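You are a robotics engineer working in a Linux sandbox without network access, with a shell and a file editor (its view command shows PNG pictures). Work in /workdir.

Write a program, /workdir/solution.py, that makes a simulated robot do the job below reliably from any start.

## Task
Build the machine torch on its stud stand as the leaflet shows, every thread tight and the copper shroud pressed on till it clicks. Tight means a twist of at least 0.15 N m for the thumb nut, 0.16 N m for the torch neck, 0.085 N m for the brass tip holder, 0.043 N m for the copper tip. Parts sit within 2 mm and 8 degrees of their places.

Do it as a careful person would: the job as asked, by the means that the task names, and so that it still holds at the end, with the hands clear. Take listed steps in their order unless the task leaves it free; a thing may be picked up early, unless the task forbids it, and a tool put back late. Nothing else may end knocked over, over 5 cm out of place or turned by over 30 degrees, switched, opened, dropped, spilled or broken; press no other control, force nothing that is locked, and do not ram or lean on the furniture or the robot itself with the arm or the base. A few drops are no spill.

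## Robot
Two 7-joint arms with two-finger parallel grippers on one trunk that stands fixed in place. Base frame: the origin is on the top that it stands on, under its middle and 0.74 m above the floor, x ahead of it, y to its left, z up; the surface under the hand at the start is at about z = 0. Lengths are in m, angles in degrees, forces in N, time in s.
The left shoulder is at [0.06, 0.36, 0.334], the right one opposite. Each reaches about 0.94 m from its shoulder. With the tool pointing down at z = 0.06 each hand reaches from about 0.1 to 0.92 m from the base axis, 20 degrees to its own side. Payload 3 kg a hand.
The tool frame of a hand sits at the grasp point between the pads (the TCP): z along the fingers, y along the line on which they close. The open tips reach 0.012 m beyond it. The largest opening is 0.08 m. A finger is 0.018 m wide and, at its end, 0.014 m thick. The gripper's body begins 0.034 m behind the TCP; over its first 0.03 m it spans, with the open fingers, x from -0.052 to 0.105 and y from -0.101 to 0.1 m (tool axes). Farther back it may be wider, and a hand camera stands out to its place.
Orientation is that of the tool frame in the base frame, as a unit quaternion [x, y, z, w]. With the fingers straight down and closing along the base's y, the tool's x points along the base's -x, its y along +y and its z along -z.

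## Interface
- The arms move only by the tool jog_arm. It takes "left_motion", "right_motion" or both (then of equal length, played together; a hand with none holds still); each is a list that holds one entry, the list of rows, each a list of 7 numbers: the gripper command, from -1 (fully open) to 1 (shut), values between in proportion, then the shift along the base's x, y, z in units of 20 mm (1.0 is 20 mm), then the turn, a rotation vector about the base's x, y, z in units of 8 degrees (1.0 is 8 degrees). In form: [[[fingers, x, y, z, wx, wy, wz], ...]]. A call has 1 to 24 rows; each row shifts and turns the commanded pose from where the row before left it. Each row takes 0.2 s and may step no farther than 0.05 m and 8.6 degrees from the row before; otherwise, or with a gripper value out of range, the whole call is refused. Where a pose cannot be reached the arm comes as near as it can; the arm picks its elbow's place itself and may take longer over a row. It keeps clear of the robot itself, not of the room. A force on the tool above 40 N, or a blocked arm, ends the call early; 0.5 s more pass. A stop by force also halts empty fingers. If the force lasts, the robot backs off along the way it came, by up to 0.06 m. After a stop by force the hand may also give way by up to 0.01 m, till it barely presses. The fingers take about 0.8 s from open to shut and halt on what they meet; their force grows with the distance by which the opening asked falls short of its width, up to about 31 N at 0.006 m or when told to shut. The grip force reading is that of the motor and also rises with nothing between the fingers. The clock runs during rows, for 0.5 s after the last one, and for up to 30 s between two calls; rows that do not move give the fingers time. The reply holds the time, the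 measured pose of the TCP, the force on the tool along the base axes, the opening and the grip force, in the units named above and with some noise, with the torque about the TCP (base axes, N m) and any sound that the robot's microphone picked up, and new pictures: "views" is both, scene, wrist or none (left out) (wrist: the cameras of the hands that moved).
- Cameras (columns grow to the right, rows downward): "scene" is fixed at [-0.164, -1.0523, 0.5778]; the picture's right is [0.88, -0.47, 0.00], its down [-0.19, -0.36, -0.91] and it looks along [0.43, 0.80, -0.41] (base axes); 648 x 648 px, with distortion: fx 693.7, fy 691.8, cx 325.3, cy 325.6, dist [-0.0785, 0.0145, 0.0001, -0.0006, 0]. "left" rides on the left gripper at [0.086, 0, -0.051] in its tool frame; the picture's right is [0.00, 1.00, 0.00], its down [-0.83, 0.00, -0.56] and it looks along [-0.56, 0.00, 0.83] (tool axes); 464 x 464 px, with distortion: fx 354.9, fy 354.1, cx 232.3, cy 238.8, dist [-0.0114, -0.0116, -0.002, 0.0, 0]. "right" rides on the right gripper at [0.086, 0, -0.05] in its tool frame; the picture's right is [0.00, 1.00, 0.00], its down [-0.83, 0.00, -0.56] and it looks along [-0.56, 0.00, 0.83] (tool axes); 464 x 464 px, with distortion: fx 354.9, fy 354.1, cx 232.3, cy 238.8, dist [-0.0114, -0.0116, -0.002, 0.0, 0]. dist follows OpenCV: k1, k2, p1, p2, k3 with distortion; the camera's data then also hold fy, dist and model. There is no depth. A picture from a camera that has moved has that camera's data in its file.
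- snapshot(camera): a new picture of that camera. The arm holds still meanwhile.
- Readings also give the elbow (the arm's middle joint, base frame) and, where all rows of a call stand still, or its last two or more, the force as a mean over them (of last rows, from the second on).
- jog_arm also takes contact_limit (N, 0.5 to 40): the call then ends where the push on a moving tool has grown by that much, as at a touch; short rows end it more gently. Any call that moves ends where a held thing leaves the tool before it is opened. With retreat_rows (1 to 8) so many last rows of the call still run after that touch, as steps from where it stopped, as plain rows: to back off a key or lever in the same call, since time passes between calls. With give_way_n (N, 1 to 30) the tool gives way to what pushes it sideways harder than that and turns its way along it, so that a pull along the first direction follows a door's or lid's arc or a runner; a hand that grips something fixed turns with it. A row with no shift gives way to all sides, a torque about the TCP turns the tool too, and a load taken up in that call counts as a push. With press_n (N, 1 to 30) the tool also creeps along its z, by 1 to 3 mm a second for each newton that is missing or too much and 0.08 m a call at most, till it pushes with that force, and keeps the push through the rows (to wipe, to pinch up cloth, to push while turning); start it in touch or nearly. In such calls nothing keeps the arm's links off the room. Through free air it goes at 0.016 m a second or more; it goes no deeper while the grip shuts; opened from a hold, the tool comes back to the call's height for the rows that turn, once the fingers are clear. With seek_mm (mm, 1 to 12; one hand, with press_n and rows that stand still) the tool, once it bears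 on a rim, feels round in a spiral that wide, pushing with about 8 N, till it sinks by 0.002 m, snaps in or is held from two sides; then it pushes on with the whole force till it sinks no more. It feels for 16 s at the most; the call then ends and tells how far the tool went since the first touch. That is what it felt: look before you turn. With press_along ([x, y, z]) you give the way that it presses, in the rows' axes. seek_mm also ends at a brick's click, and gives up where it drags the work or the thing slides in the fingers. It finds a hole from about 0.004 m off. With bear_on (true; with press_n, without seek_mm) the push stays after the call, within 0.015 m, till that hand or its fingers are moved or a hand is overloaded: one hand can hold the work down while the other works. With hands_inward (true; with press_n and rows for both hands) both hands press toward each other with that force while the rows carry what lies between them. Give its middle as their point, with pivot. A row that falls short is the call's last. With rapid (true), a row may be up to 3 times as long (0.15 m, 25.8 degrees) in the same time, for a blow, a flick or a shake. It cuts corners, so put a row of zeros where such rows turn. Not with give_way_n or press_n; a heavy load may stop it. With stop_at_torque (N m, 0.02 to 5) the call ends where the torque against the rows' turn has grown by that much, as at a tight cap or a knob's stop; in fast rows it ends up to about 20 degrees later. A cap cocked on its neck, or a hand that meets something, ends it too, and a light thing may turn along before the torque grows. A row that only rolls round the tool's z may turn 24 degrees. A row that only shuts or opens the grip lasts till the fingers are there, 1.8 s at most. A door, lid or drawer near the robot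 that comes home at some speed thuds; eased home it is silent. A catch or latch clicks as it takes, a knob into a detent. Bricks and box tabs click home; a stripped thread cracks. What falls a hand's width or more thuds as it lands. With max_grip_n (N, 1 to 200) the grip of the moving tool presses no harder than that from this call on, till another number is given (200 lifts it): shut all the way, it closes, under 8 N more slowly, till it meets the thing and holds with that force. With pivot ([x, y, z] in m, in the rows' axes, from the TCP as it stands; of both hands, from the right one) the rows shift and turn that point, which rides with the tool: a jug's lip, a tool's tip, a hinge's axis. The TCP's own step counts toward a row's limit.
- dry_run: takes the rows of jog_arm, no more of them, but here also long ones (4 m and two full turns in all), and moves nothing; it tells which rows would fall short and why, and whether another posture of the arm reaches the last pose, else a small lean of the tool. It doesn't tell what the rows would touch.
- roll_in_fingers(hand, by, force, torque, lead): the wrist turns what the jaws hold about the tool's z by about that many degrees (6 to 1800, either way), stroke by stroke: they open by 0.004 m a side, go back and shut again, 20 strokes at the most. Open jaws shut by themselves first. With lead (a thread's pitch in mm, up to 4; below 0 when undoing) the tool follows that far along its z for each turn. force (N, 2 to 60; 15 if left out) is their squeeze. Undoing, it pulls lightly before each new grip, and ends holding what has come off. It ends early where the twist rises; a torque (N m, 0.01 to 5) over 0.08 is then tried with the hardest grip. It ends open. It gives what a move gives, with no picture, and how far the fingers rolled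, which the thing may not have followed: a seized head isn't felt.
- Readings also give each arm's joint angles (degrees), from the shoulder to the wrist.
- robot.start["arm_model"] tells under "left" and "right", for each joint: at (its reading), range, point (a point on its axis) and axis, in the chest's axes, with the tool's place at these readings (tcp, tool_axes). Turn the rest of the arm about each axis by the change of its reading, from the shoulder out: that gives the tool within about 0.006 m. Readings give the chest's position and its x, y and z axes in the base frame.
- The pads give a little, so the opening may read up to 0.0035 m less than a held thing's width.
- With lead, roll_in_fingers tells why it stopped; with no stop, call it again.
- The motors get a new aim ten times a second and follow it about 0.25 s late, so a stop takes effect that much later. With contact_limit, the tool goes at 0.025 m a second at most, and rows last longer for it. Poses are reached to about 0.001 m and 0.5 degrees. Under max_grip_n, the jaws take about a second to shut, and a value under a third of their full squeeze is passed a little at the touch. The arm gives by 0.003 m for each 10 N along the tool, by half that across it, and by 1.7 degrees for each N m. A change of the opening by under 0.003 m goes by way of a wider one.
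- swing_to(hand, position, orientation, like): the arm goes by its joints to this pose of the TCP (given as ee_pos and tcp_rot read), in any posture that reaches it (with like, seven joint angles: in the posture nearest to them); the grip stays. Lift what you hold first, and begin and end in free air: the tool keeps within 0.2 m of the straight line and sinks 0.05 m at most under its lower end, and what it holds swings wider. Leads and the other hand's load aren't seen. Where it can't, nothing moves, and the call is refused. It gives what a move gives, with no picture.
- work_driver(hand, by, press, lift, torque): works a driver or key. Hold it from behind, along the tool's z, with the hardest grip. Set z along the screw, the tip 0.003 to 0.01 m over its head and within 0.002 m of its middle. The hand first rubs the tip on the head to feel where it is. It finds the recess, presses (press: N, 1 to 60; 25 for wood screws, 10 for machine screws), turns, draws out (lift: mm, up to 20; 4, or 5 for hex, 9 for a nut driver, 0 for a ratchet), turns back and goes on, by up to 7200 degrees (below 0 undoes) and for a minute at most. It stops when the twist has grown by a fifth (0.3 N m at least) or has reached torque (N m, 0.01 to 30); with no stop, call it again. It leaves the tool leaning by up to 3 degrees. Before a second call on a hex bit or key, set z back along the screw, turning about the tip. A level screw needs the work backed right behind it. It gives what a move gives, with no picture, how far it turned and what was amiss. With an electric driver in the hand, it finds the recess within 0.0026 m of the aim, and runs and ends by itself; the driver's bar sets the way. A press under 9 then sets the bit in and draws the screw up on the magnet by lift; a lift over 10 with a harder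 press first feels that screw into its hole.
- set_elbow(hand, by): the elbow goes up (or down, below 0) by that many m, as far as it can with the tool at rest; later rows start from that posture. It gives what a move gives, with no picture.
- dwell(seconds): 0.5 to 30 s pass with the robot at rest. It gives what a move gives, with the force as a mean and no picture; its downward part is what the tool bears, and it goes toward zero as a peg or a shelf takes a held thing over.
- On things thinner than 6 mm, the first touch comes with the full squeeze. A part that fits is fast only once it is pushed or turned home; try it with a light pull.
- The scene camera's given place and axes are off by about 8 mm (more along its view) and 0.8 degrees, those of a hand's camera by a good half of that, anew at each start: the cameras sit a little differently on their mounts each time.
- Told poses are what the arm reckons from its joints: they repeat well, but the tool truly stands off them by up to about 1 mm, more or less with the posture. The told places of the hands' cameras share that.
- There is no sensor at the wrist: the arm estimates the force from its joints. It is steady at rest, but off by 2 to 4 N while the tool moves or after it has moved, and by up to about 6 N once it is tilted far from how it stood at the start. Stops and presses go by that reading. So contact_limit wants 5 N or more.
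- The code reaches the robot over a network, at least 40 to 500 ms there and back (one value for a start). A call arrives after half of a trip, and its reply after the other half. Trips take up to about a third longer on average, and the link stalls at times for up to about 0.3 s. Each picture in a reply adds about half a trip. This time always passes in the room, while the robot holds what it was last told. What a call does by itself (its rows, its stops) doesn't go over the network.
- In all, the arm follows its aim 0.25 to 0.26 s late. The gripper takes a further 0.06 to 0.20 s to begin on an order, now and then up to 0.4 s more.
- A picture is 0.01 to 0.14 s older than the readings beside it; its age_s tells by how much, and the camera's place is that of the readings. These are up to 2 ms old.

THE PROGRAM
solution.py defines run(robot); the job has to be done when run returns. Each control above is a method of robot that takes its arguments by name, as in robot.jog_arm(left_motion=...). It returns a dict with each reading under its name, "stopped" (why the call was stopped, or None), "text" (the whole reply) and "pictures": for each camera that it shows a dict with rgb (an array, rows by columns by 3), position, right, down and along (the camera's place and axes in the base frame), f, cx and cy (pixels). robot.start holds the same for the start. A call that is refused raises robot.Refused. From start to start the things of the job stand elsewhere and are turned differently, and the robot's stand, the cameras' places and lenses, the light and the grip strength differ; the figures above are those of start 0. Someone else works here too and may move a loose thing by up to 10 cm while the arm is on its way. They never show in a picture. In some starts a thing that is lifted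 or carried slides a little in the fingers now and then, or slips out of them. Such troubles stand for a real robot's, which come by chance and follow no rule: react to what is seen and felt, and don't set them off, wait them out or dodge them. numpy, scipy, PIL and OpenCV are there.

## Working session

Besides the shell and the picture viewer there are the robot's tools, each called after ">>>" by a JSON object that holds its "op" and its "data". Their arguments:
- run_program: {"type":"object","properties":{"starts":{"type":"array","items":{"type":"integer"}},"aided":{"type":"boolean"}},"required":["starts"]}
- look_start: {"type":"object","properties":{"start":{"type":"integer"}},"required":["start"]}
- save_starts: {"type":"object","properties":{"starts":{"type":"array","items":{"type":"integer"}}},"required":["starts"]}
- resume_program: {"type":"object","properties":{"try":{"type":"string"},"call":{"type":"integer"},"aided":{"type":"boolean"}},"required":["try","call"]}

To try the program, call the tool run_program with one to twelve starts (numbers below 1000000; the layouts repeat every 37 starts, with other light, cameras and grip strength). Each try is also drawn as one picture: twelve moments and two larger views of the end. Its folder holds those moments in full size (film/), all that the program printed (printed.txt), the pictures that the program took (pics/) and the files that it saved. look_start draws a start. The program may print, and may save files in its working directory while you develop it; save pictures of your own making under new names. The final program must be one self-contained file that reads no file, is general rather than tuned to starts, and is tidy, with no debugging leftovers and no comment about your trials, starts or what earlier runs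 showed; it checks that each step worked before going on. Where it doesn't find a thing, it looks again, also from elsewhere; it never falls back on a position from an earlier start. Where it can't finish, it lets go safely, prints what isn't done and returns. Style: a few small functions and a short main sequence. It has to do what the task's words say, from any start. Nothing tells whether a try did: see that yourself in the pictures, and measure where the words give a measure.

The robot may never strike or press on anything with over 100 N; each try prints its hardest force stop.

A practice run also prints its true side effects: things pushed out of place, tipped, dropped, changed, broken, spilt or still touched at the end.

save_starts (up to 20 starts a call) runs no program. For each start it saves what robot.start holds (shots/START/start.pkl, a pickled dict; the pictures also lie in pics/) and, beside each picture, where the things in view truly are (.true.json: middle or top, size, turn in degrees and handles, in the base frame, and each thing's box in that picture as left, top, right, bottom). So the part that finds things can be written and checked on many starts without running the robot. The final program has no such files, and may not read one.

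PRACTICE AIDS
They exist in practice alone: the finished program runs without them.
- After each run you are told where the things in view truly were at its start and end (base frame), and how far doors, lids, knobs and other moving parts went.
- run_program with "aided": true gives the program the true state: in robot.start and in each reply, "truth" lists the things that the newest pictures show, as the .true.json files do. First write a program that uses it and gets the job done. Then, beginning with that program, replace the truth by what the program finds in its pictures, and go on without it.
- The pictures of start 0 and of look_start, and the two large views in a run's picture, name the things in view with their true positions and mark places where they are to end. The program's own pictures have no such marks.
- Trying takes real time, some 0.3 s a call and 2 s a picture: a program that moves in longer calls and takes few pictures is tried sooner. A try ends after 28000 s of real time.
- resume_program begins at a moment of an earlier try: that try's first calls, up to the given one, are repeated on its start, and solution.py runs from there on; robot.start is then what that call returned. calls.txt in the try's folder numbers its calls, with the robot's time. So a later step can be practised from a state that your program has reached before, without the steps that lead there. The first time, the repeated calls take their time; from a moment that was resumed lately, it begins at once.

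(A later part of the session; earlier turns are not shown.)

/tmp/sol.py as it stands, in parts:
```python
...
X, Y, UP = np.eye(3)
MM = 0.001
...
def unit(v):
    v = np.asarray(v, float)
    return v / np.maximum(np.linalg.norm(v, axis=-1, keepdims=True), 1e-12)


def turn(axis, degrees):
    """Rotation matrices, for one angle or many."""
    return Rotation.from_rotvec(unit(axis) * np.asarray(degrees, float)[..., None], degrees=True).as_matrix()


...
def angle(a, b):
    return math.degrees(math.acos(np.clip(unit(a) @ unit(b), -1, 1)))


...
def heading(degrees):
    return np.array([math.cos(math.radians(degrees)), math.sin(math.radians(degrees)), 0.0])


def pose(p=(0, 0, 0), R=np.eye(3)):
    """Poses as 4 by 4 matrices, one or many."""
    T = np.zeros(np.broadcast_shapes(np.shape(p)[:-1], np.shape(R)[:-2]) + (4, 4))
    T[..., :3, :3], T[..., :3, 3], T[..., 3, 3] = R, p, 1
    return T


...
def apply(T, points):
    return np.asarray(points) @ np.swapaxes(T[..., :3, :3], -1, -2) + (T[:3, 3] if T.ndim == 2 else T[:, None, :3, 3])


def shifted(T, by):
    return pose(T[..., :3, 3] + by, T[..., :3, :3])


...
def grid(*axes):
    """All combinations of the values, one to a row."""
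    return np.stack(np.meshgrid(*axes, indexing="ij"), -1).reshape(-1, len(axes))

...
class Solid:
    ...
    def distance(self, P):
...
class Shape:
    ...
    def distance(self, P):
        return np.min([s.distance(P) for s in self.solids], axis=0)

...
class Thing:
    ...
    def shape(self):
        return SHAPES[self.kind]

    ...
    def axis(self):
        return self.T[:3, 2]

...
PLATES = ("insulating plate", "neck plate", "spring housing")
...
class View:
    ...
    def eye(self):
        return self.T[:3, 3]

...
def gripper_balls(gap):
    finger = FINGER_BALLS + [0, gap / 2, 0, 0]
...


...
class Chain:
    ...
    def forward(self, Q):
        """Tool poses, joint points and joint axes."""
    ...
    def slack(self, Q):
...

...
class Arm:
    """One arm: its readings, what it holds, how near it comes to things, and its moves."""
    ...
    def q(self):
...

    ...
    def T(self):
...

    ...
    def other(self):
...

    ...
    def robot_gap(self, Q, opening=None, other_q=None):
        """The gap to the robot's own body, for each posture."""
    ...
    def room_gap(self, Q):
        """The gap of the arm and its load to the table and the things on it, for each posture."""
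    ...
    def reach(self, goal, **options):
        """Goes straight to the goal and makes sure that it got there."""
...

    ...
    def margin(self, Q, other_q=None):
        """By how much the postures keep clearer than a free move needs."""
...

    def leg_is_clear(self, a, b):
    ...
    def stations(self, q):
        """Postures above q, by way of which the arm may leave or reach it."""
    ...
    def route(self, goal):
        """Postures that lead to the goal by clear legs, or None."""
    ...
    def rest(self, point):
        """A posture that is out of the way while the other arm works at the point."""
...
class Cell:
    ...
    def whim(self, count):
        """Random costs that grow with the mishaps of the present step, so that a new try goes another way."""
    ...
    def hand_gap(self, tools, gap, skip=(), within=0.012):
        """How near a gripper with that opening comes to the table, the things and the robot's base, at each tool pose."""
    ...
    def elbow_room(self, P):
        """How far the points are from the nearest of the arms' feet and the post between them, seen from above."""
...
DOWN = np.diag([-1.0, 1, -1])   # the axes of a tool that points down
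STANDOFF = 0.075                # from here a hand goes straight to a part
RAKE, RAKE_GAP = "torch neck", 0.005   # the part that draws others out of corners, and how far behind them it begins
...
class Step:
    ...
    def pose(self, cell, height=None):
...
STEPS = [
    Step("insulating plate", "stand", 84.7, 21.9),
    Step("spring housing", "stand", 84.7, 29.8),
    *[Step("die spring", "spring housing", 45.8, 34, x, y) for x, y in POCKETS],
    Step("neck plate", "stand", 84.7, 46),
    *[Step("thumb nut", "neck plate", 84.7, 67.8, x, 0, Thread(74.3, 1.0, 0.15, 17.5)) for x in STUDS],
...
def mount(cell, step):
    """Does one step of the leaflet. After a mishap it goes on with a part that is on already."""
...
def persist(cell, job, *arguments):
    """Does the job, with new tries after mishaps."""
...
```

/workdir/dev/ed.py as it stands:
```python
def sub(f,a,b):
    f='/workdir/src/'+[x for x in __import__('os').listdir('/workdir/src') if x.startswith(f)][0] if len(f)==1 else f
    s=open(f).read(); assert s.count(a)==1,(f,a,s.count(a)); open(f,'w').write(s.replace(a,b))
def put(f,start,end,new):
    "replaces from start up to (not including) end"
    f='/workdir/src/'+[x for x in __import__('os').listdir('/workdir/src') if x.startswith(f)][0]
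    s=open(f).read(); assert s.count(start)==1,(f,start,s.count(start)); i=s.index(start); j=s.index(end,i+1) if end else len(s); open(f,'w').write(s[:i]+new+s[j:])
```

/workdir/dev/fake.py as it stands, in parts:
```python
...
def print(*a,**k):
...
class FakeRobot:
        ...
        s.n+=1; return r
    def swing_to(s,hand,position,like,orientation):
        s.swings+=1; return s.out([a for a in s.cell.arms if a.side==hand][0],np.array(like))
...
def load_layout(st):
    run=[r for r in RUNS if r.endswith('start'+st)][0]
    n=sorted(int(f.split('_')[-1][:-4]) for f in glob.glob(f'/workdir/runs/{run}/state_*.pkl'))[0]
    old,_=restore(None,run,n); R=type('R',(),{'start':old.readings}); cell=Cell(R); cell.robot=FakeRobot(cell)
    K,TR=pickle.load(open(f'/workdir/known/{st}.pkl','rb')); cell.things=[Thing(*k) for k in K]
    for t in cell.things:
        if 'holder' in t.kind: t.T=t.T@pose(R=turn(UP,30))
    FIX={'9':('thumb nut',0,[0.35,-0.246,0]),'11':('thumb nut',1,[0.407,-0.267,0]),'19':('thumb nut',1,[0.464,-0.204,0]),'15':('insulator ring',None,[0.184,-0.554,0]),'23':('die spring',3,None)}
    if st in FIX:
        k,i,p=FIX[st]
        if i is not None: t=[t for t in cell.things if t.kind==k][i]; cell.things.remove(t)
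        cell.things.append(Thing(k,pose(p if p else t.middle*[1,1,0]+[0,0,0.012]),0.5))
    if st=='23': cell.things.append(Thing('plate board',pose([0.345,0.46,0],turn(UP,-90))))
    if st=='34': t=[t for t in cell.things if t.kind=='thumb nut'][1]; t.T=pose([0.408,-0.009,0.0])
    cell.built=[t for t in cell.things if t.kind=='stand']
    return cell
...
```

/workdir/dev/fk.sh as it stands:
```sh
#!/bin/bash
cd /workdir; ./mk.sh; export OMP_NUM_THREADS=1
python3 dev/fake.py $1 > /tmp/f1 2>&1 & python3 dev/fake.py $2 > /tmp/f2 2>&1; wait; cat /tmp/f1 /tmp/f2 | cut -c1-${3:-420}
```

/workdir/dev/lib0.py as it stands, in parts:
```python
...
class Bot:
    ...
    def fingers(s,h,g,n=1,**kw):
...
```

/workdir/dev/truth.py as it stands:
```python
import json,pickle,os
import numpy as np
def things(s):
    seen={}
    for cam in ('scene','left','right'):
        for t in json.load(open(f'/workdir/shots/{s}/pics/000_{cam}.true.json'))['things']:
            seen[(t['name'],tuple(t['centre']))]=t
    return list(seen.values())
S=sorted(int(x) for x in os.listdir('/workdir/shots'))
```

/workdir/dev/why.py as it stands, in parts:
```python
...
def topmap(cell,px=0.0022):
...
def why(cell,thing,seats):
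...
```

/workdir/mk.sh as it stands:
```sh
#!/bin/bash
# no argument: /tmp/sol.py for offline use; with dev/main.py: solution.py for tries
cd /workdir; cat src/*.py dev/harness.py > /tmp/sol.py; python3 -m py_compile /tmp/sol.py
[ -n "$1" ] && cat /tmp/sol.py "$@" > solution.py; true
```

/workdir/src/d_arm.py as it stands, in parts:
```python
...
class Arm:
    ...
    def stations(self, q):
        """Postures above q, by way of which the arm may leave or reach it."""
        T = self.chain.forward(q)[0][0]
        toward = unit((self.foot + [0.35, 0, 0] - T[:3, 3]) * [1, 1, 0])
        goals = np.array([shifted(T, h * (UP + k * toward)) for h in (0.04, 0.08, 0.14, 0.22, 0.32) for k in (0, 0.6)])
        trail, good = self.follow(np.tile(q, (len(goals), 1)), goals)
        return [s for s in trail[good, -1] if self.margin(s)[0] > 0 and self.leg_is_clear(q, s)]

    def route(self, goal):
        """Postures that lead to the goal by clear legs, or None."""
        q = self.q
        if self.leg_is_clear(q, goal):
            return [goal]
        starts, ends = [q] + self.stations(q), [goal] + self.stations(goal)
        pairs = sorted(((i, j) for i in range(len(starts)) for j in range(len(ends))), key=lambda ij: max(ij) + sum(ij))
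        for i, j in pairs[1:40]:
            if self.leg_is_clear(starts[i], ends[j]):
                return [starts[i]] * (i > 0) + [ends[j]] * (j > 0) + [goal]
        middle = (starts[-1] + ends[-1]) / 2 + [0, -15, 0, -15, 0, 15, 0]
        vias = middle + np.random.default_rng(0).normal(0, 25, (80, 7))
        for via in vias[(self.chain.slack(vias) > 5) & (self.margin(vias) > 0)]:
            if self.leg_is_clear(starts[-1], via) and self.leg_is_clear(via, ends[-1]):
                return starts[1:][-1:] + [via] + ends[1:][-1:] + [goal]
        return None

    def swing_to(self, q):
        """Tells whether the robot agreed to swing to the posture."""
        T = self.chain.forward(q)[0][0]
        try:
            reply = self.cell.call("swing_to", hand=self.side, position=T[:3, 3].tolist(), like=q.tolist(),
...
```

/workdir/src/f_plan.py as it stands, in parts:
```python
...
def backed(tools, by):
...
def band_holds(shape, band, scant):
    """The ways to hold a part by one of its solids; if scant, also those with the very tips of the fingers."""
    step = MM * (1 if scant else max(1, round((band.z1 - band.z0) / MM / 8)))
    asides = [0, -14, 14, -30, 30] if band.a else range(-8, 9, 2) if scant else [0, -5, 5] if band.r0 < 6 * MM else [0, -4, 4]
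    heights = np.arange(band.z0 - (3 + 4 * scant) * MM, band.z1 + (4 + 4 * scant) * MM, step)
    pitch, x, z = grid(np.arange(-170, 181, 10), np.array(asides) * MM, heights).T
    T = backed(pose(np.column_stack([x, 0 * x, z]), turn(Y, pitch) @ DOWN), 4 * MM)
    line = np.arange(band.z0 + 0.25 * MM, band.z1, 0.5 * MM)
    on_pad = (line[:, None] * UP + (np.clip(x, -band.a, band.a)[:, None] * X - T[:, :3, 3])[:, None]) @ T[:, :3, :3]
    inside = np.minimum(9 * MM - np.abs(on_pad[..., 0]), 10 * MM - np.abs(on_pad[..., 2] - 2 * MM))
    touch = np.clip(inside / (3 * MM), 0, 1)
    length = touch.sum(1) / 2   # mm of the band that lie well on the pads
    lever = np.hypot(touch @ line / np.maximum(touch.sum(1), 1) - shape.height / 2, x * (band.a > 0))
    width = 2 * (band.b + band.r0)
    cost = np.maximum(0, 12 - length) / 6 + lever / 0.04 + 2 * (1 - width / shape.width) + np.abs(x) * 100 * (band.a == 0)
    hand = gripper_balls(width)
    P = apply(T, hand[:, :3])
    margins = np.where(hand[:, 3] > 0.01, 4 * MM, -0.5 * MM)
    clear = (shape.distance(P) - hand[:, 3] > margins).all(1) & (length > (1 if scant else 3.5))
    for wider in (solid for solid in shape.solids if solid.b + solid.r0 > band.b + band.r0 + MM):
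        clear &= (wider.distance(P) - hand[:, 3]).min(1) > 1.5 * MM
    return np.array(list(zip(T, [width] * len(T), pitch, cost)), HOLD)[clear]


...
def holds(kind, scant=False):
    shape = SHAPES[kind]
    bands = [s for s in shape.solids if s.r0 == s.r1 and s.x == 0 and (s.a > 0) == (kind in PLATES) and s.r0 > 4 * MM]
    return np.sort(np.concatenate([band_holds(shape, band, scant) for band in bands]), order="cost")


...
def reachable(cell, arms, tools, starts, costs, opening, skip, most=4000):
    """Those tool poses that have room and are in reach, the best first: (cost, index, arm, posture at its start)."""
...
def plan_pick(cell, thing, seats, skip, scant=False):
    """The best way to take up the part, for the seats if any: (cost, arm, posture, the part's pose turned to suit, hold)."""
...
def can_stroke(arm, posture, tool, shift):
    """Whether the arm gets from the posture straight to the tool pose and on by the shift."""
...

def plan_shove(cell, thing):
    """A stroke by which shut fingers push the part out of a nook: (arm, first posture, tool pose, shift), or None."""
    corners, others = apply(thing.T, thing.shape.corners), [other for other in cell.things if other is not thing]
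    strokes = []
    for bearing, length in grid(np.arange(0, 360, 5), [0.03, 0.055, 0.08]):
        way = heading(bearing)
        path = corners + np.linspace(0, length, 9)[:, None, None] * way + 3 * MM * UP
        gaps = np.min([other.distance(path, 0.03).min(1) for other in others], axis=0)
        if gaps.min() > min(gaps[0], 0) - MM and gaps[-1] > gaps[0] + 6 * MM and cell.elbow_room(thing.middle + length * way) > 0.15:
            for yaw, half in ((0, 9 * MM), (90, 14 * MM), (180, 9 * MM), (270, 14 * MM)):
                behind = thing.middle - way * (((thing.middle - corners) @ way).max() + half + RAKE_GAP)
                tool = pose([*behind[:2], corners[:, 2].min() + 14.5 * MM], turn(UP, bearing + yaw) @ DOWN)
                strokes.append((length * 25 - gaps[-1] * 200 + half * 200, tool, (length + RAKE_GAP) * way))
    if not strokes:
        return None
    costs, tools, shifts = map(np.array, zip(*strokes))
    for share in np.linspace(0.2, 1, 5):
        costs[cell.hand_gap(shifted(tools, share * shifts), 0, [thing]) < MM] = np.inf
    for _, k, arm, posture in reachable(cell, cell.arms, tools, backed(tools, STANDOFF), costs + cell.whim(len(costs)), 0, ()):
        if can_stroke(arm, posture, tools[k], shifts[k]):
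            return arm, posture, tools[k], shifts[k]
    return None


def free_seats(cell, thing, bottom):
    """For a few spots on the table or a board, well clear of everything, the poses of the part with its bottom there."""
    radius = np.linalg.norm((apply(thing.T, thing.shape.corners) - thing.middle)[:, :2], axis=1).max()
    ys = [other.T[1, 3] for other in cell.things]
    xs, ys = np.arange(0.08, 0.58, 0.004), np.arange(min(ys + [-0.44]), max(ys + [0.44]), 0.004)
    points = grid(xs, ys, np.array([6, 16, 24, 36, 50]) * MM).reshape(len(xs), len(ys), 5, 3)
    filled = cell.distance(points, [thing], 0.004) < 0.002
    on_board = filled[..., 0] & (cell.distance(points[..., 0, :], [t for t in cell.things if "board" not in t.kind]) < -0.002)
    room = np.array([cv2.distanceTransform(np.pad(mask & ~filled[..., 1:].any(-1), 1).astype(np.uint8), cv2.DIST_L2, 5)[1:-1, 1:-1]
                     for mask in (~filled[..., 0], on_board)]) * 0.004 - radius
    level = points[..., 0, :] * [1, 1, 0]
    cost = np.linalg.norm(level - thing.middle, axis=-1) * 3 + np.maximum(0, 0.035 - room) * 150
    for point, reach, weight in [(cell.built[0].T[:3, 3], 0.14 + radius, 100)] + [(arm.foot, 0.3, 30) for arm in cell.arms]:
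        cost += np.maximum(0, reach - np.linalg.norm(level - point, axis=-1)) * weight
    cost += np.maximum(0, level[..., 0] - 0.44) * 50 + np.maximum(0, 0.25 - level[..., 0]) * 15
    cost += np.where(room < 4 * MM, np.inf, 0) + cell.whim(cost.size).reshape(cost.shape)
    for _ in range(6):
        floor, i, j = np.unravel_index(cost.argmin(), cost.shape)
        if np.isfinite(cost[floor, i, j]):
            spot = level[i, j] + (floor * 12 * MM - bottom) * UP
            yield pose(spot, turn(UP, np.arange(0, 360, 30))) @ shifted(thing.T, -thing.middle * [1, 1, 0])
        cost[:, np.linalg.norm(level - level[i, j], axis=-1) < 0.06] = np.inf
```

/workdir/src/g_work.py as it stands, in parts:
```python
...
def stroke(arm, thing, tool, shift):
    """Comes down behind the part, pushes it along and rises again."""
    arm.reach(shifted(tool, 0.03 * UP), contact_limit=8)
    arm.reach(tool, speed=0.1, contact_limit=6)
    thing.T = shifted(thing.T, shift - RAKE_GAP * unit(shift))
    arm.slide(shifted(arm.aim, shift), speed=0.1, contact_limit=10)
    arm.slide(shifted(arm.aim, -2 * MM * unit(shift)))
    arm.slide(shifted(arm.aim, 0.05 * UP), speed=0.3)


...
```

```bash
cd /workdir; export OMP_NUM_THREADS=1; cat > /tmp/d1.py <<'E'
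exec(open('/workdir/dev/why.py').read())
cell=load_layout('31'); T0=time.process_time()
try:
    persist(cell,clear_the_stand)
    for step in STEPS[:9]: persist(cell,mount,step)
    mount(cell,STEPS[9])
except Mishap as e:
    traceback.print_exc()
    for a in cell.arms: print(a.side,a.q.round(),a.T[:3,3].round(3),a.T[:3,2].round(2),a.load and a.load.kind,'margin',a.room_gap(a.q),a.robot_gap(a.q),len(a.stations(a.q)))
    cell.robot.__class__=FakeRobot
    pickle.dump([(a.q,a.load and a.load.T) for a in cell.arms],open('/tmp/q31.pkl','wb'))
    for p in ([0.3,0,0],):
        a=cell.arms[0]; r=a.rest(STEPS[9].pose(cell)[:3,3]); print(r,a.room_gap(r),a.robot_gap(r))
E
cat > /tmp/d2.py <<'E'
exec(open('/workdir/dev/why.py').read())
cell=load_layout('11'); T0=time.process_time()
thing=[t for t in cell.loose if t.kind=='copper tip'][0]
corners, others = apply(thing.T, thing.shape.corners), [other for other in cell.things if other is not thing]
print(thing.axis.round(2),[(o.kind,round(o.distance(corners).min()*1000,1)) for o in others if o.distance(corners).min()<0.04])
for bearing in list(range(-20,25,5))+list(range(160,205,5)):
    way=heading(bearing); path = corners + np.linspace(0, 0.08, 9)[:, None, None] * way + 3 * MM * UP
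    gaps = np.min([other.distance(path, 0.03).min(1) for other in others], axis=0)
    out=[]
    for yaw, half in ((0, 9 * MM), (90, 14 * MM)):
        behind = thing.middle - way * (((thing.middle - corners) @ way).max() + half + RAKE_GAP)
        tool = pose([*behind[:2], corners[:, 2].min() + 14.5 * MM], turn(UP, bearing + yaw) @ DOWN)
        out.append([round(cell.hand_gap(shifted(tool,s*0.08*way)[None],0,[thing])[0]*1000,1) for s in (0,0.3,0.6,1)])
    print(bearing,(gaps*1000).round(),np.array(out).tolist())
E
python3 /tmp/d1.py 2>&1 | tail -22 & python3 /tmp/d2.py; wait
```

```text
[-0.86 -0.51  0.  ] [('stand', np.float64(0.4)), ('plate board', np.float64(14.5))]
-20 [ 0. -2. -4. -4. -4. -2.  7. 16. 25.] [[0.3, -13.2, -16.6, 2.2], [1.6, -0.1, -6.9, -4.6]]
-15 [ 0. -2. -3. -4. -3. -1.  8. 18. 27.] [[1.7, -15.8, -13.3, 2.2], [2.2, -0.4, -5.9, -3.1]]
-10 [ 0. -1. -2. -3. -3.  1. 10. 19. 24.] [[-0.1, -18.2, -10.0, 2.2], [2.2, -3.5, -3.9, -1.0]]
-5 [ 0. -0. -1. -2. -2.  4. 12. 20. 19.] [[-1.9, -20.2, -6.7, 2.2], [2.2, -6.2, -1.2, 1.4]]
0 [ 0.  0.  0.  0.  1.  6. 14. 14. 13.] [[-3.8, -21.3, -3.9, 2.2], [1.2, -8.1, 1.1, 2.2]]
5 [0. 1. 2. 3. 4. 9. 9. 8. 7.] [[-6.5, -20.9, -2.6, 2.2], [-1.9, -8.9, 1.5, 2.2]]
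10 [0. 2. 4. 6. 7. 6. 4. 2. 0.] [[-10.3, -19.1, -1.4, 0.2], [-5.0, -8.1, 1.8, 2.2]]
15 [ 0.  3.  6.  7.  4.  1. -1. -4. -6.] [[-14.2, -16.3, -0.0, -4.4], [-5.6, -5.8, 2.2, 0.5]]
20 [ 0.  4.  7.  4.  1. -3. -6. -6. -6.] [[-18.2, -13.1, 1.3, -8.4], [-5.6, -5.6, 2.2, -4.1]]
160 [ 0.  4.  7.  4.  1. -2. -5. -6. -6.] [[-14.2, -15.7, 1.2, -8.4], [-10.9, -10.9, 0.7, -4.9]]
165 [ 0.  3.  6.  7.  4.  2. -1. -3. -3.] [[-9.4, -19.2, 0.7, -4.7], [-6.3, -12.8, -3.6, 0.1]]
170 [0. 2. 4. 7. 8. 6. 4. 3. 3.] [[-5.6, -21.2, -1.4, 0.2], [-3.8, -11.5, -7.6, 2.2]]
175 [ 0.  1.  2.  5.  8. 10.  9.  9.  9.] [[-5.6, -20.6, -5.8, 2.2], [-1.3, -10.9, -10.9, 2.2]]
180 [ 0.  0.  0.  2.  6. 11. 15. 15. 16.] [[-3.9, -18.0, -10.2, 2.2], [1.1, -12.3, -12.3, 1.3]]
185 [ 0. -0. -1. -1.  3.  7. 12. 19. 23.] [[-1.9, -14.6, -14.4, -0.8], [2.2, -10.9, -10.9, -1.9]]
190 [ 0. -1. -2. -2.  1.  3.  9. 15. 23.] [[0.2, -10.9, -18.5, -3.3], [2.2, -7.8, -12.8, -4.9]]
195 [ 0. -2. -3. -4. -0. -1.  4. 11. 20.] [[1.1, -7.3, -22.4, -5.3], [0.9, -4.4, -14.6, -5.6]]
200 [ 0. -2. -4. -4. -3. -4.  0.  9. 18.] [[-1.0, -3.8, -25.4, -5.6], [0.3, -0.8, -12.7, -5.6]]
Traceback (most recent call last):
  File "/tmp/d1.py", line 6, in <module>
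    mount(cell,STEPS[9])
    ~~~~~^^^^^^^^^^^^^^^
  File "/tmp/sol.py", line 2167, in mount
    Screwing(cell, part, step).finish()
    ~~~~~~~~~~~~~~~~~~~~~~~~~~~~~~~~~^^
  File "/tmp/sol.py", line 2112, in finish
    self.come_down()
    ~~~~~~~~~~~~~~^^
  File "/tmp/sol.py", line 2049, in come_down
    arm.other.make_room(part.middle)
    ~~~~~~~~~~~~~~~~~~~^^^^^^^^^^^^^
  File "/tmp/sol.py", line 1107, in make_room
    raise Mishap(f"the {self.side} arm finds no way to its resting place")
<run_path>.Mishap: the left arm finds no way to its resting place
left [  99.   16.  -10.  169. -121.   80.    5.] [0.232 0.054 0.104] [ 0.85 -0.49 -0.17] None margin [0.0272] [0.0255] 0
right [-55.  10.   0. 120.   0.  50. -79.] [ 0.39  -0.826  0.24 ] [ 0.  0. -1.] None margin [0.2282] [0.2699] 10
[-54.0969  10.       0.     120.       0.      50.     -45.    ] [0.04] [0.2699]
```

```bash
cd /workdir; cat > /tmp/e5.py <<'E'
exec(open('/workdir/dev/ed.py').read())
put('d','    def route(self','    def swing_to','''    def route(self, goal):
        """Postures that lead to the goal by clear legs, or None. Ways grow from both ends till two of them meet."""
        if self.leg_is_clear(self.q, goal):
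            return [goal]
        outs, ins = ([[q]] + [[q, station] for station in self.stations(q)] for q in (self.q, goal))
        pairs = sorted(((i, j) for i in range(len(outs)) for j in range(len(ins))), key=lambda ij: max(ij) + sum(ij))
        for i, j in pairs[1:40]:
            if self.leg_is_clear(outs[i][-1], ins[j][-1]):
                return outs[i][1:] + ins[j][::-1]
        rng, middle = np.random.default_rng(0), (self.q + goal) / 2 * [1, 0, 1, 0, 1, 0, 1] + [0, 0, 0, 100, 0, 70, 0]
        for ways, others in [(outs, ins), (ins, outs)] * 100:
            way = ways[rng.integers(len(ways))]
            via = way[-1] + rng.random() * (middle - way[-1] + rng.normal(0, 30, 7))
            if self.chain.slack(via) > 4 and self.margin(via)[0] > 0 and self.leg_is_clear(way[-1], via):
                ways.append(way + [via])
                nearest = min(others, key=lambda other: np.abs(other[-1] - via).sum())
                if self.leg_is_clear(via, nearest[-1]):
                    return ways[-1][1:] + nearest[::-1] if ways is outs else nearest[1:] + ways[-1][::-1]
        return None

''')
put('f','def plan_shove','def free_seats','''def plan_shove(cell, thing):
    """A stroke by which shut fingers push the part out of a nook: (arm, first posture, tool pose, shift), or None."""
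    corners, others = apply(thing.T, thing.shape.corners), [other for other in cell.things if other is not thing]
    tips, strokes = gripper_balls(0)[gripper_balls(0)[:, 2] > 0], []
    for bearing, length in grid(np.arange(0, 360, 5), [0.03, 0.055, 0.08]):
        way = heading(bearing)
        path = corners + np.linspace(0, length, 9)[:, None, None] * way + 3 * MM * UP
        gaps = np.min([other.distance(path, 0.03).min(1) for other in others], axis=0)
        if gaps.min() > min(gaps[0], 0) - MM and gaps[-1] > gaps[0] + 6 * MM and cell.elbow_room(thing.middle + length * way) > 0.15:
            for yaw, lean, aside in grid([0, 90, 180, 270], [-25, -12, 0, 12, 25], np.array([-4, 0, 4]) * MM):
                R = turn(way, lean) @ turn(UP, bearing + yaw) @ DOWN
                front, low = ((tips[:, :3] @ (along @ R) + tips[:, 3]).max() for along in (way, -UP))
                spot = thing.middle + aside * heading(bearing + 90) - way * (((thing.middle - corners) @ way).max() + front + RAKE_GAP)
                cost = length * 25 - gaps[-1] * 200 + front * 200 + abs(lean) / 25 + abs(aside) * 200
                strokes.append((cost, pose([*spot[:2], corners[:, 2].min() + low + 2.5 * MM], R), (length + RAKE_GAP) * way))
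    if not strokes:
        return None
    costs, tools, shifts = map(np.array, zip(*strokes))
    for share in (0.5, 0.25, 0.75, 1):
        left = np.flatnonzero(np.isfinite(costs))
        for some in np.split(left, range(500, len(left), 500)) if len(left) else ():
            costs[some[cell.hand_gap(shifted(tools[some], share * shifts[some]), 0, [thing], 2 * MM) < MM]] = np.inf
    for _, k, arm, posture in reachable(cell, cell.arms, tools, backed(tools, STANDOFF), costs + cell.whim(len(costs)), 0, ()):
        if can_stroke(arm, posture, tools[k], shifts[k]):
            return arm, posture, tools[k], shifts[k]
    return None


''')
sub('g','arm.reach(shifted(tool, 0.03 * UP), contact_limit=8)','arm.reach(shifted(tool, 0.03 * unit(arm.T[:3, 3] - tool[:3, 3])), contact_limit=8)')
E
python3 /tmp/e5.py; timeout 560 dev/fk.sh 11,7,16 31,21,23,30 900
```

```text
11 ok 81s calls 669 swings 310 ASIDE-holder holder:1.7/p-10/t10 ASIDE-tip ASIDE-tip RAKE shove copper tip left [60.  0.  0.] [-0.   -0.98 -0.21] tip:2.0/p-90/t0 SHORT left [ 52.  -0. -42. 172.  -1.   8.  11.] slide back_off ASIDE-housing spring:3.9/p-170/t10 SHORT right [ 62.   8.  -1. 163. 118. -10. 122.] slide back_off nut:2.0/p10/t10 neck:6.0/p-10/t10 ring:3.1/p180/t0 diffuser:3.8/p-20/t20 tip:4.7/p80/t10
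7 ok 70s calls 596 swings 286 spring:4.8/p-10/t10 spring:6.3/p170/t10 nut:5.0/p-20/t12 nut:6.2/p-30/t24 ring:2.0/p180/t0 shroud:5.4/p80/t10
16 ok 57s calls 606 swings 285 spring:10.1/p100/t10 HO neck:5.3/p-10/t10 ring:4.0/p170/t10
31 FAILED torch neck too many mishaps 96s calls 369 swings 149 ASIDE-diffuser diffuser:1.2/p-170/t10 spring:1.5/p180/t0 spring:2.6/p170/t10 nut:8.1/p180/t0 HO neck:6.8/p80/t18 the left arm finds no way to its resting place
21 ok 107s calls 619 swings 295 spring:6.9/p-150/t30 spring:5.5/p-10/t14 spring:4.2/p-10/t17 nut:8.2/p70/t20 ring:4.6/p180/t0 the hand finds no way to set the insulator ring down
23 ok 88s calls 667 swings 308 plate:8.1/p10/t10 housing:2.9/p-20/t19 spring:2.8/p-170/t10 spring:13.4/p160/t20 HO the hand finds no way to set the die spring down spring:4.2/p-170/t10 SHORT left [ 81.  12. -21. 161. 122.  -5. 118.] slide lower SHORT left [ 81.  12. -21. 161. 122.  -5. 118.] set_fingers let_go SHORT left [ 58.   7.   2. 163. 119. -10. 121.] slide back_off spring:2.6/p170/t12 plate:3.8/p-10/t17 nut:9.1/p-100/t10 HO neck:2.7/p-10/t10 ring:3.1/p180/t0 ASIDE-shroud diffuser:3.8/p160/t20
30 ok 73s calls 612 swings 274 ASIDE-holder holder:1.2/p-10/t10 ASIDE-plate plate:2.3/p-20/t24 spring:1.8/p180/t0 nut:6.3/p-20/t17 ring:2.1/p180/t0
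```

```bash
cd /workdir; export OMP_NUM_THREADS=1; cat > /tmp/d1.py <<'E'
exec(open('/workdir/dev/why.py').read())
cell=load_layout(sys.argv[1]); T0=time.process_time()
_route=Arm.route
def route(a,goal):
    r=_route(a,goal)
    if r is None:
        print('NOROUTE',a.side,a.q.round(),a.T[:3,3].round(3),a.load and a.load.kind,'gaps',a.room_gap(a.q).round(3),a.robot_gap(a.q).round(3),len(a.stations(a.q)),'goal',goal.round(),a.chain.forward(goal)[0][0,:3,3].round(3),a.room_gap(goal).round(3),a.robot_gap(goal).round(3),len(a.stations(goal)),'other',a.other.q.round())
        for q in (a.q,goal):
            print('  ',[ (j,s,int(a.margin(q+s*np.eye(7)[j])[0]*1000),bool(a.leg_is_clear(q,q+s*np.eye(7)[j]))) for j in range(7) for s in (-15,15)])
    return r
Arm.route=route
try:
    persist(cell,clear_the_stand)
    for step in STEPS: mount(cell,step)
except Mishap as e: print(e)
E
(python3 /tmp/d1.py 31 > /tmp/o1 2>&1; python3 /tmp/d1.py 23 >> /tmp/o1 2>&1 ) & python3 /tmp/d1.py 21 >/tmp/o2 2>&1; wait; head -12 /tmp/o1; grep -c NOROUTE /tmp/o1; tail -7 /tmp/o1;  head -12 /tmp/o2
```

```text
NOROUTE left [  99.   16.  -10.  169. -121.   80.    5.] [0.232 0.054 0.104] None gaps [0.027] [0.025] 0 goal [-54.  10.   0. 120.   0.  50.   5.] [0.395 0.823 0.24 ] [0.04] [0.27] 10 other [-55.  10.   0. 120.   0.  50. -79.]
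   [(0, -15, -12, False), (0, 15, -42, True), (1, -15, 10, True), (1, 15, -27, True), (2, -15, -12, False), (2, 15, -50, True), (3, -15, -21, False), (3, 15, -67, True), (4, -15, -23, True), (4, 15, 0, True), (5, -15, -13, True), (5, 15, -7, True), (6, -15, 0, True), (6, 15, -1, True)]
   [(0, -15, 202, True), (0, 15, 14, True), (1, -15, 230, True), (1, 15, 14, True), (2, -15, 204, True), (2, 15, 14, True), (3, -15, 14, True), (3, 15, 14, True), (4, -15, 14, True), (4, 15, 14, True), (5, -15, 14, True), (5, 15, 14, True), (6, -15, 14, True), (6, 15, 14, True)]
NOROUTE left [  99.   16.  -10.  169. -121.   80.    5.] [0.232 0.054 0.104] None gaps [0.027] [0.025] 0 goal [-54.  10.   0. 120.   0.  50. -45.] [0.395 0.823 0.24 ] [0.04] [0.27] 10 other [-55.  10.   0. 120.   0.  50. -79.]
   [(0, -15, -12, False), (0, 15, -42, True), (1, -15, 10, True), (1, 15, -27, True), (2, -15, -12, False), (2, 15, -50, True), (3, -15, -21, False), (3, 15, -67, True), (4, -15, -23, True), (4, 15, 0, True), (5, -15, -13, True), (5, 15, -7, True), (6, -15, 0, True), (6, 15, -1, True)]
   [(0, -15, 202, True), (0, 15, 14, True), (1, -15, 249, True), (1, 15, 14, True), (2, -15, 204, True), (2, 15, 14, True), (3, -15, 14, True), (3, 15, 14, True), (4, -15, 14, True), (4, 15, 14, True), (5, -15, 14, True), (5, 15, 14, True), (6, -15, 14, True), (6, 15, 14, True)]
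the left arm finds no way to its resting place
the hand finds no way to set the die spring down
2
   [(0, -15, -12, False), (0, 15, -42, True), (1, -15, 10, True), (1, 15, -27, True), (2, -15, -12, False), (2, 15, -50, True), (3, -15, -21, False), (3, 15, -67, True), (4, -15, -23, True), (4, 15, 0, True), (5, -15, -13, True), (5, 15, -7, True), (6, -15, 0, True), (6, 15, -1, True)]
   [(0, -15, 202, True), (0, 15, 14, True), (1, -15, 230, True), (1, 15, 14, True), (2, -15, 204, True), (2, 15, 14, True), (3, -15, 14, True), (3, 15, 14, True), (4, -15, 14, True), (4, 15, 14, True), (5, -15, 14, True), (5, 15, 14, True), (6, -15, 14, True), (6, 15, 14, True)]
NOROUTE left [  99.   16.  -10.  169. -121.   80.    5.] [0.232 0.054 0.104] None gaps [0.027] [0.025] 0 goal [-54.  10.   0. 120.   0.  50. -45.] [0.395 0.823 0.24 ] [0.04] [0.27] 10 other [-55.  10.   0. 120.   0.  50. -79.]
   [(0, -15, -12, False), (0, 15, -42, True), (1, -15, 10, True), (1, 15, -27, True), (2, -15, -12, False), (2, 15, -50, True), (3, -15, -21, False), (3, 15, -67, True), (4, -15, -23, True), (4, 15, 0, True), (5, -15, -13, True), (5, 15, -7, True), (6, -15, 0, True), (6, 15, -1, True)]
   [(0, -15, 202, True), (0, 15, 14, True), (1, -15, 249, True), (1, 15, 14, True), (2, -15, 204, True), (2, 15, 14, True), (3, -15, 14, True), (3, 15, 14, True), (4, -15, 14, True), (4, 15, 14, True), (5, -15, 14, True), (5, 15, 14, True), (6, -15, 14, True), (6, 15, 14, True)]
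the left arm finds no way to its resting place
the hand finds no way to set the die spring down
NOROUTE left [  9.   9.   0. 152.   2.  18. -23.] [0.484 0.296 0.093] None gaps [0.021] [0.191] 9 goal [  -9.   14.   -0.  160.  -51.  -18. -167.] [0.464 0.307 0.088] [0.034] [0.1] 0 other [ -53.   10.    0.  120.    0.   50. -114.]
   [(0, -15, 14, False), (0, 15, 0, False), (1, -15, 11, False), (1, 15, -53, True), (2, -15, 14, False), (2, 15, 2, False), (3, -15, -41, False), (3, 15, -20, True), (4, -15, -15, True), (4, 15, -3, True), (5, -15, -23, False), (5, 15, 14, True), (6, -15, -15, True), (6, 15, -3, True)]
   [(0, -15, 14, True), (0, 15, 0, True), (1, -15, 14, True), (1, 15, -51, True), (2, -15, 14, True), (2, 15, 14, True), (3, -15, -37, True), (3, 15, -14, False), (4, -15, 14, True), (4, 15, -12, True), (5, -15, 3, True), (5, 15, -3, True), (6, -15, 4, True), (6, 15, 0, True)]
NOROUTE left [  9.   9.   0. 152.   2.  18. -23.] [0.484 0.296 0.093] None gaps [0.021] [0.191] 9 goal [ -15.   14.    8.  161.  -44.  -17. -174.] [0.464 0.307 0.088] [0.034] [0.099] 0 other [ -53.   10.    0.  120.    0.   50. -114.]
   [(0, -15, 14, False), (0, 15, 0, False), (1, -15, 11, False), (1, 15, -53, True), (2, -15, 14, False), (2, 15, 2, False), (3, -15, -41, False), (3, 15, -20, True), (4, -15, -15, True), (4, 15, -3, True), (5, -15, -23, False), (5, 15, 14, True), (6, -15, -15, True), (6, 15, -3, True)]
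   [(0, -15, 14, True), (0, 15, 0, True), (1, -15, 14, True), (1, 15, -48, True), (2, -15, 14, True), (2, 15, 14, True), (3, -15, -37, True), (3, 15, -12, False), (4, -15, 14, True), (4, 15, -10, True), (5, -15, 1, True), (5, 15, -2, True), (6, -15, 4, True), (6, 15, 0, True)]
NOROUTE right [ 29.  21.  40. 150. -44.  19. -53.] [0.148 0.045 0.058] insulator ring gaps [0.022] [0.027] 0 goal [  59.   -4.    0.  147.   -0.   37. -106.] [0.291 0.02  0.191] [0.023] [0.168] 10 other [-50.  10.   0. 120.   0.  50.  73.]
   [(0, -15, -33, False), (0, 15, -43, False), (1, -15, 6, False), (1, 15, -44, False), (2, -15, -42, False), (2, 15, -20, False), (3, -15, 14, False), (3, 15, -24, False), (4, -15, -6, True), (4, 15, -3, True), (5, -15, -7, False), (5, 15, -22, True), (6, -15, -4, True), (6, 15, -12, True)]
   [(0, -15, 14, False), (0, 15, 14, False), (1, -15, 14, True), (1, 15, -46, True), (2, -15, 14, False), (2, 15, 14, False), (3, -15, 14, True), (3, 15, -13, False), (4, -15, -4, False), (4, 15, -4, False), (5, -15, 14, True), (5, 15, 10, False), (6, -15, -3, True), (6, 15, -3, True)]
NOROUTE right [ 29.  21.  40. 150. -44.  19. -53.] [0.148 0.045 0.058] insulator ring gaps [0.022] [0.027] 0 goal [ 59.  -4.   0. 147.  -0.  37.  14.] [0.291 0.02  0.191] [0.023] [0.168] 10 other [-50.  10.   0. 120.   0.  50.  73.]
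   [(0, -15, -33, False), (0, 15, -43, False), (1, -15, 6, False), (1, 15, -44, False), (2, -15, -42, False), (2, 15, -20, False), (3, -15, 14, False), (3, 15, -24, False), (4, -15, -6, True), (4, 15, -3, True), (5, -15, -7, False), (5, 15, -22, True), (6, -15, -4, True), (6, 15, -12, True)]
   [(0, -15, 14, False), (0, 15, 14, False), (1, -15, 154, True), (1, 15, -45, True), (2, -15, 14, False), (2, 15, 14, False), (3, -15, 14, True), (3, 15, 14, False), (4, -15, -4, False), (4, 15, -4, False), (5, -15, 14, True), (5, 15, 11, False), (6, -15, -3, True), (6, 15, -3, True)]
```

```bash
cd /workdir; cat > /tmp/e6.py <<'E'
exec(open('/workdir/dev/ed.py').read())
sub('d','''        return [s for s in trail[good, -1] if self.margin(s)[0] > 0 and self.leg_is_clear(q, s)]''',
'''        raised = q - np.outer([8, 16, 30], np.eye(7)[1])
        return [s for s in (*trail[good, -1], *raised) if self.margin(s)[0] > 0 and self.leg_is_clear(q, s)]''')
sub('d','''via = way[-1] + rng.random() * (middle - way[-1] + rng.normal(0, 30, 7))''','''via = way[-1] + rng.random() * (rng.random(7) < 0.6) * (middle - way[-1] + rng.normal(0, 30, 7))''')
E
python3 /tmp/e6.py; cat dev/tf.sh; cp -r known known_fake; sed -i 's#/workdir/known/#/workdir/known_fake/#' dev/fake.py; timeout 560 dev/fk.sh 31,27 21,23 900
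```

```text
#!/bin/bash
cd /workdir; ./mk.sh; export OMP_NUM_THREADS=1 OPENCV_NUM_THREADS=1
rm -f /tmp/p1.png /tmp/p2.png
OUT=/tmp/p1.png python3 dev/${3:-tfind.py} $1 > /tmp/o1 2>&1 & OUT=/tmp/p2.png python3 dev/${3:-tfind.py} $2 > /tmp/o2 2>&1; wait; cat /tmp/o1 /tmp/o2
python3 -c "
import cv2,numpy as np
I=[i for i in (cv2.imread(f'/tmp/p{k}.png') for k in (1,2)) if i is not None]
if I:
    w=max(i.shape[1] for i in I); cv2.imwrite('/tmp/a.png',np.vstack([np.pad(i,((0,0),(0,w-i.shape[1]),(0,0))) for i in I]))
" 2>/dev/null
31 ok 62s calls 585 swings 250 ASIDE-diffuser diffuser:1.2/p-170/t10 spring:1.5/p180/t0 spring:2.6/p170/t10 nut:8.1/p180/t0 HO neck:6.8/p80/t18 ring:3.2/p180/t0 diffuser:0.1/p180/t0
27 FAILED  too many mishaps 64s calls 14 swings 14 ASIDE-plate ASIDE-plate the hands have no room for the neck plate ASIDE-plate ASIDE-plate ASIDE-plate ASIDE-plate ASIDE-plate ASIDE-plate ASIDE-plate ASIDE-plate ASIDE-plate ASIDE-plate ASIDE-plate ASIDE-plate ASIDE-plate ASIDE-plate ASIDE-plate ASIDE-plate ASIDE-plate ASIDE-plate ASIDE-plate ASIDE-plate ASIDE-plate ASIDE-plate
21 ok 79s calls 612 swings 288 spring:6.9/p-150/t30 spring:5.5/p-10/t14 spring:4.2/p-10/t17 nut:8.2/p70/t20 ring:4.6/p180/t0 the hand finds no way to set the insulator ring down
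23 ok 92s calls 672 swings 313 plate:8.1/p10/t10 housing:2.9/p-20/t19 spring:2.8/p-170/t10 spring:13.4/p160/t20 HO the hand finds no way to set the die spring down spring:4.2/p-170/t10 SHORT left [ 81.  12. -21. 161. 122.  -5. 118.] slide lower SHORT left [ 81.  12. -21. 161. 122.  -5. 118.] set_fingers let_go SHORT left [ 58.   7.   2. 163. 119. -10. 121.] slide back_off spring:2.6/p170/t12 plate:3.8/p-10/t17 nut:9.1/p-100/t10 HO neck:2.7/p-10/t10 ring:3.1/p180/t0 ASIDE-shroud diffuser:3.8/p160/t20
```

```bash
cd /workdir; export OMP_NUM_THREADS=1; cat > /tmp/d2.py <<'E'
exec(open('/workdir/dev/why.py').read())
cell=load_layout('27'); T0=time.process_time()
for t in cell.loose:
    if t.kind in('neck plate',): why(cell,t,None); print(t.T.round(3), t.score,plan_pick(cell,t,None,[t],True) is not None, time.process_time()-T0)
for t in cell.things: print(t.kind,(t.middle*1000).round(),round(angle(t.axis,UP)),round(t.score,2))
cv2.imwrite('/tmp/a.png',topmap(cell,0.0012))
E
python3 /tmp/d2.py; cat dev/tfind.py; cat dev/data.py
```

```text
neck plate [301.  18.  19.] tilt 28 r [np.float64(0.418), np.float64(0.449)] bottom -1.0
 options 602 direct 602 [-40. -30. -20. -10.   0.  10.  20.  30.  40.] takers 
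  direct: tilt ok 1202 room 0
  any: tilt ok 1202 room 0
[[-0.194 -0.865  0.463  0.292]
 [ 0.981 -0.176  0.082  0.017]
 [ 0.01   0.47   0.883  0.003]
 [ 0.     0.     0.     1.   ]] 0.4125788304360372 False 0.37886196000000005
leaflet [595. -17.  93.] 120 0.0
robot's foot [ 60. 360.  50.] 0 0.0
robot's foot [  60. -360.   50.] 0 0.0
neck board [ 301. -276.   11.] 0 0.58
stand [240. -30.  41.] 0 0.58
plate board [293. 218.  12.] 0 0.38
insulating plate [211. 165.  23.] 0 0.8
spring housing [309. 311.  26.] 11 0.76
neck plate [301.  18.  19.] 28 0.41
copper shroud [ 141. -195.   29.] 0 0.77
torch neck [ 231. -229.   54.] 0 0.75
thumb nut [ 351. -296.   19.] 0 0.77
insulator ring [354. -85.   4.] 0 0.76
brass tip holder [ 269. -210.   23.] 0 0.7
gas diffuser [186. -24.  10.] 0 0.64
copper tip [232.  54.  21.] 0 0.61
die spring [195. 400.  12.] 0 0.6
die spring [453. 225.  12.] 0 0.58
thumb nut [ 233. -172.    7.] 0 0.54
die spring [149. 278.  12.] 0 0.52
die spring [144. 175.  12.] 0 0.52
exec(open('/workdir/dev/off.py').read()); exec(open('/workdir/dev/data.py').read())
T=[]; labs=[]; C=[]
def note(*a): C.append(a[1:])
for run in [r for r in RUNS if len(sys.argv)<2 or r.split('start')[1] in sys.argv[1].split(',')]:
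    cell,V,TR=survey_data(run); known=[cell.things[0]]+[Thing("robot's foot",pose(a.foot)) for a in cell.arms]; t00=time.process_time(); line=[]; C.clear()
    take_stock(V,known)
    pickle.dump(([(t.kind,t.T,t.score) for t in known],TR),open(f'/workdir/known/{run.split("start")[1]}.pkl','wb'))
    for kind in list(SHAPES)[:14]:
        ts=[t for t in known if t.kind==kind]; line.append(kind.split()[-1][:5])
        if lacking(kind,known): line.append(f'!!MISSING{lacking(kind,known)}')
        for t in ts:
            tr=min([x for x in TR if x['name'].endswith(kind)] or [dict(centre=t.middle,tilt=0)],key=lambda x:np.linalg.norm(x['centre']-t.middle))
            d=np.linalg.norm((tr['centre']-t.middle)*[1,1,0.5])*1000; tilt=angle(t.axis,UP); e=abs(tilt-tr['tilt'])
            if kind in TWO_ENDED: e=min(e,abs(180-tilt-tr['tilt']))
            bad=d>5 or e>12 or t.score<0.3
            line.append(f"{t.score*100:.0f}"+(f" !!d={d:.0f} t{tilt:.0f}/{tr['tilt']}" if bad else ''))
            if bad:
                for v in nearest_views(V,t.middle)[:2]: T.append(crop(v,t,128)); labs.append(run[9:]+' '+kind[-8:])
        ru=[c[1] for c in C if c[0]==kind and all(np.linalg.norm(c[2]-t.middle)>0.012 for t in ts)]
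        if ru and max(ru)>0.25: line.append(f'[{max(ru)*100:.0f}]')
    print(run[9:],f'{time.process_time()-t00:.0f}s',' '.join(line),flush=True)
if T: sheet(T,os.environ.get('OUT','/tmp/a.png'),12,labs)
"survey data: cell, views, truth"
import glob,json
sys.path.insert(0,'/workdir/dev')
import truth as _truth
def survey_data(run,tags=('SURVEY',)):
    st=sorted(glob.glob(f'/workdir/runs/{run}/state_*.pkl'),key=lambda f:int(f.split('_')[-1][:-4]))[0]
    cell,ex=restore(None,run,int(st.split('_')[-1][:-4]))
    S=[s for s in shots(run) if s[1].startswith(tags)]
    for arm in cell.arms:
        px=np.concatenate([s[3]['rgb'][:340:4,::4].reshape(-1,3) for s in S if s[2]==arm.side]).astype(float)+1
        m=np.median(px,0)
        for k in range(4):
            d=np.log(px/m); near=(np.ptp(d,axis=1)<0.3/(k+1))&(np.abs(d[:,1])<0.4); m=np.median(px[near],0)
        arm.white=m
    V=views_of(run,cell,[s[0] for s in S])
    seen={}
    for c in calls(run):
        for t in c[2].get('truth',[]): seen[(t['name'],tuple(t['centre']))]=t
    for t in _truth.things(int(run.split('start')[1])%37): seen.setdefault((t['name'],tuple(t['centre'])),t)
    return cell,list(V.values()),list(seen.values())
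RUNS=[os.path.basename(r) for r in sorted(glob.glob('/workdir/runs/02[3-5]_*'))]
```

View /tmp/a.png

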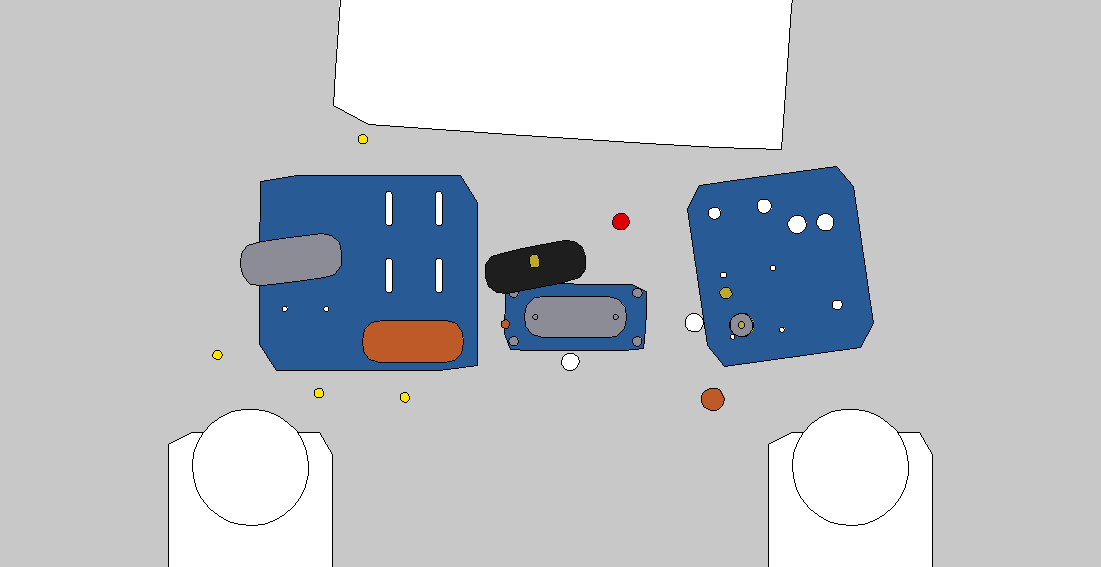

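```bash
cd /workdir; cat > /tmp/e7.py <<'E'
exec(open('/workdir/dev/ed.py').read())
sub('f','''    hand = gripper_balls(width)
    P = apply(T, hand[:, :3])''','''    hand = gripper_balls(width)
    T = pose(R=turn(UP, 90 * (band.a < shape.solids[0].a))) @ T   # a spigot on a plate is taken lengthwise
    P = apply(T, hand[:, :3])''')
sub('f','''    bands = [s for s in shape.solids if s.r0 == s.r1 and s.x == 0 and (s.a > 0) == (kind in PLATES) and s.r0 > 4 * MM]''',
'''    bands = [s for s in shape.solids if s.r0 == s.r1 > 4 * MM and s.x == 0 and (scant or s.a == shape.solids[0].a)]''')
sub('f','''"""The ways to hold a part by one of its solids; if scant, also those with the very tips of the fingers."""''','''"""The ways to hold a part by one of its solids; if scant, also those by the very tips of the fingers."""''')
E
python3 /tmp/e7.py; ./mk.sh; export OMP_NUM_THREADS=1; (V=1 timeout 500 python3 dev/fake.py 27 > /tmp/f1 2>&1 &) ; OUT=/tmp/p1.png timeout 560 python3 dev/tfind.py 15,23,32,3,19,20,21,34,9,11 ; tail -1 /tmp/f1; grep -a "PICK neck plate" /tmp/f1
```

```text
11 28s board 75 board 88 stand 106 plate 69 plate 64 housi 80 shrou 72 neck 70 ring 80 sprin 71 66 49 41 tip 50 holde 69 nut 58 46 diffu 67
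3 35s board 21 !!d=33 t0/0 board 85 stand 103 plate 75 plate 74 housi 79 shrou 72 neck 51 ring 73 sprin 51 51 25 !!d=4 t17/0 24 !!d=6 t52/0 tip 44 holde 65 nut 67 31 !!d=2 t17/43 diffu 59
9 29s board 82 board 84 stand 96 plate 56 plate 68 housi 75 shrou 62 neck 55 ring 78 sprin 65 60 59 58 tip 54 holde 49 nut 46 45 diffu 59
19 30s board 64 board 108 stand 101 plate 70 plate 65 housi 62 shrou 65 neck 65 ring 69 sprin 59 57 56 52 tip 52 holde 76 nut 70 37 !!d=4 t37/0 diffu 54
20 28s board 87 board 94 stand 104 plate 71 plate 59 housi 78 shrou 74 neck 45 ring 78 sprin 62 55 51 49 tip 72 holde 33 nut 63 37 diffu 50
21 28s board 60 board 82 stand 109 plate 70 plate 59 housi 81 shrou 76 neck 62 ring 73 sprin 58 51 40 26 !!d=1 t1/0 tip 73 holde 74 nut 64 42 diffu 76
23 36s board 50 board 109 stand 110 plate 68 plate 48 housi 83 shrou 76 neck 61 ring 71 sprin 65 65 59 53 tip 78 holde 66 nut 65 48 diffu 74
15 29s board 53 board 83 stand 100 plate 67 plate 66 housi 66 shrou 49 neck 48 ring !!MISSING1 sprin 56 50 46 37 tip 49 holde 70 nut 60 53 diffu 72
32 37s board 21 !!d=9 t0/0 board 101 stand 108 plate 71 plate 71 housi 33 shrou 75 neck 63 ring 77 sprin !!MISSING1 58 38 23 !!d=5 t61/0 tip 74 holde 64 nut 71 45 diffu 67
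34 31s board 54 board 100 stand 92 plate 72 plate 61 housi 67 shrou 44 neck 39 ring 69 sprin 55 55 48 40 tip 53 holde 43 nut !!MISSING1 44 diffu 50
27 ok 135s calls 773 swings 366 ASIDE-plate ASIDE-plate plate:3.0/p20/t8 ASIDE-spring ASIDE-spring ASIDE-neck neck:4.6/p10/t10 RAKE die spring right [  18.   54.   58.  118.  -43.   17. -188.] [ -0. -50.   0.] 25 34 spring:2.4/p-10/t10 ASIDE-diffuser diffuser:0.5/p180/t0 spring:7.4/p150/t30 spring:3.2/p170/t10 ring:2.0/p180/t0 tip:2.8/p10/t10
[5] PICK neck plate left 3.0 20.0 [ 0.   1.4 41.3] 8
[7] PICK neck plate left 0.6 0.0 [ 0.  0. 21.] 0
[102] PICK neck plate left 0.8 0.0 [ 0.  0. 21.] 0
```

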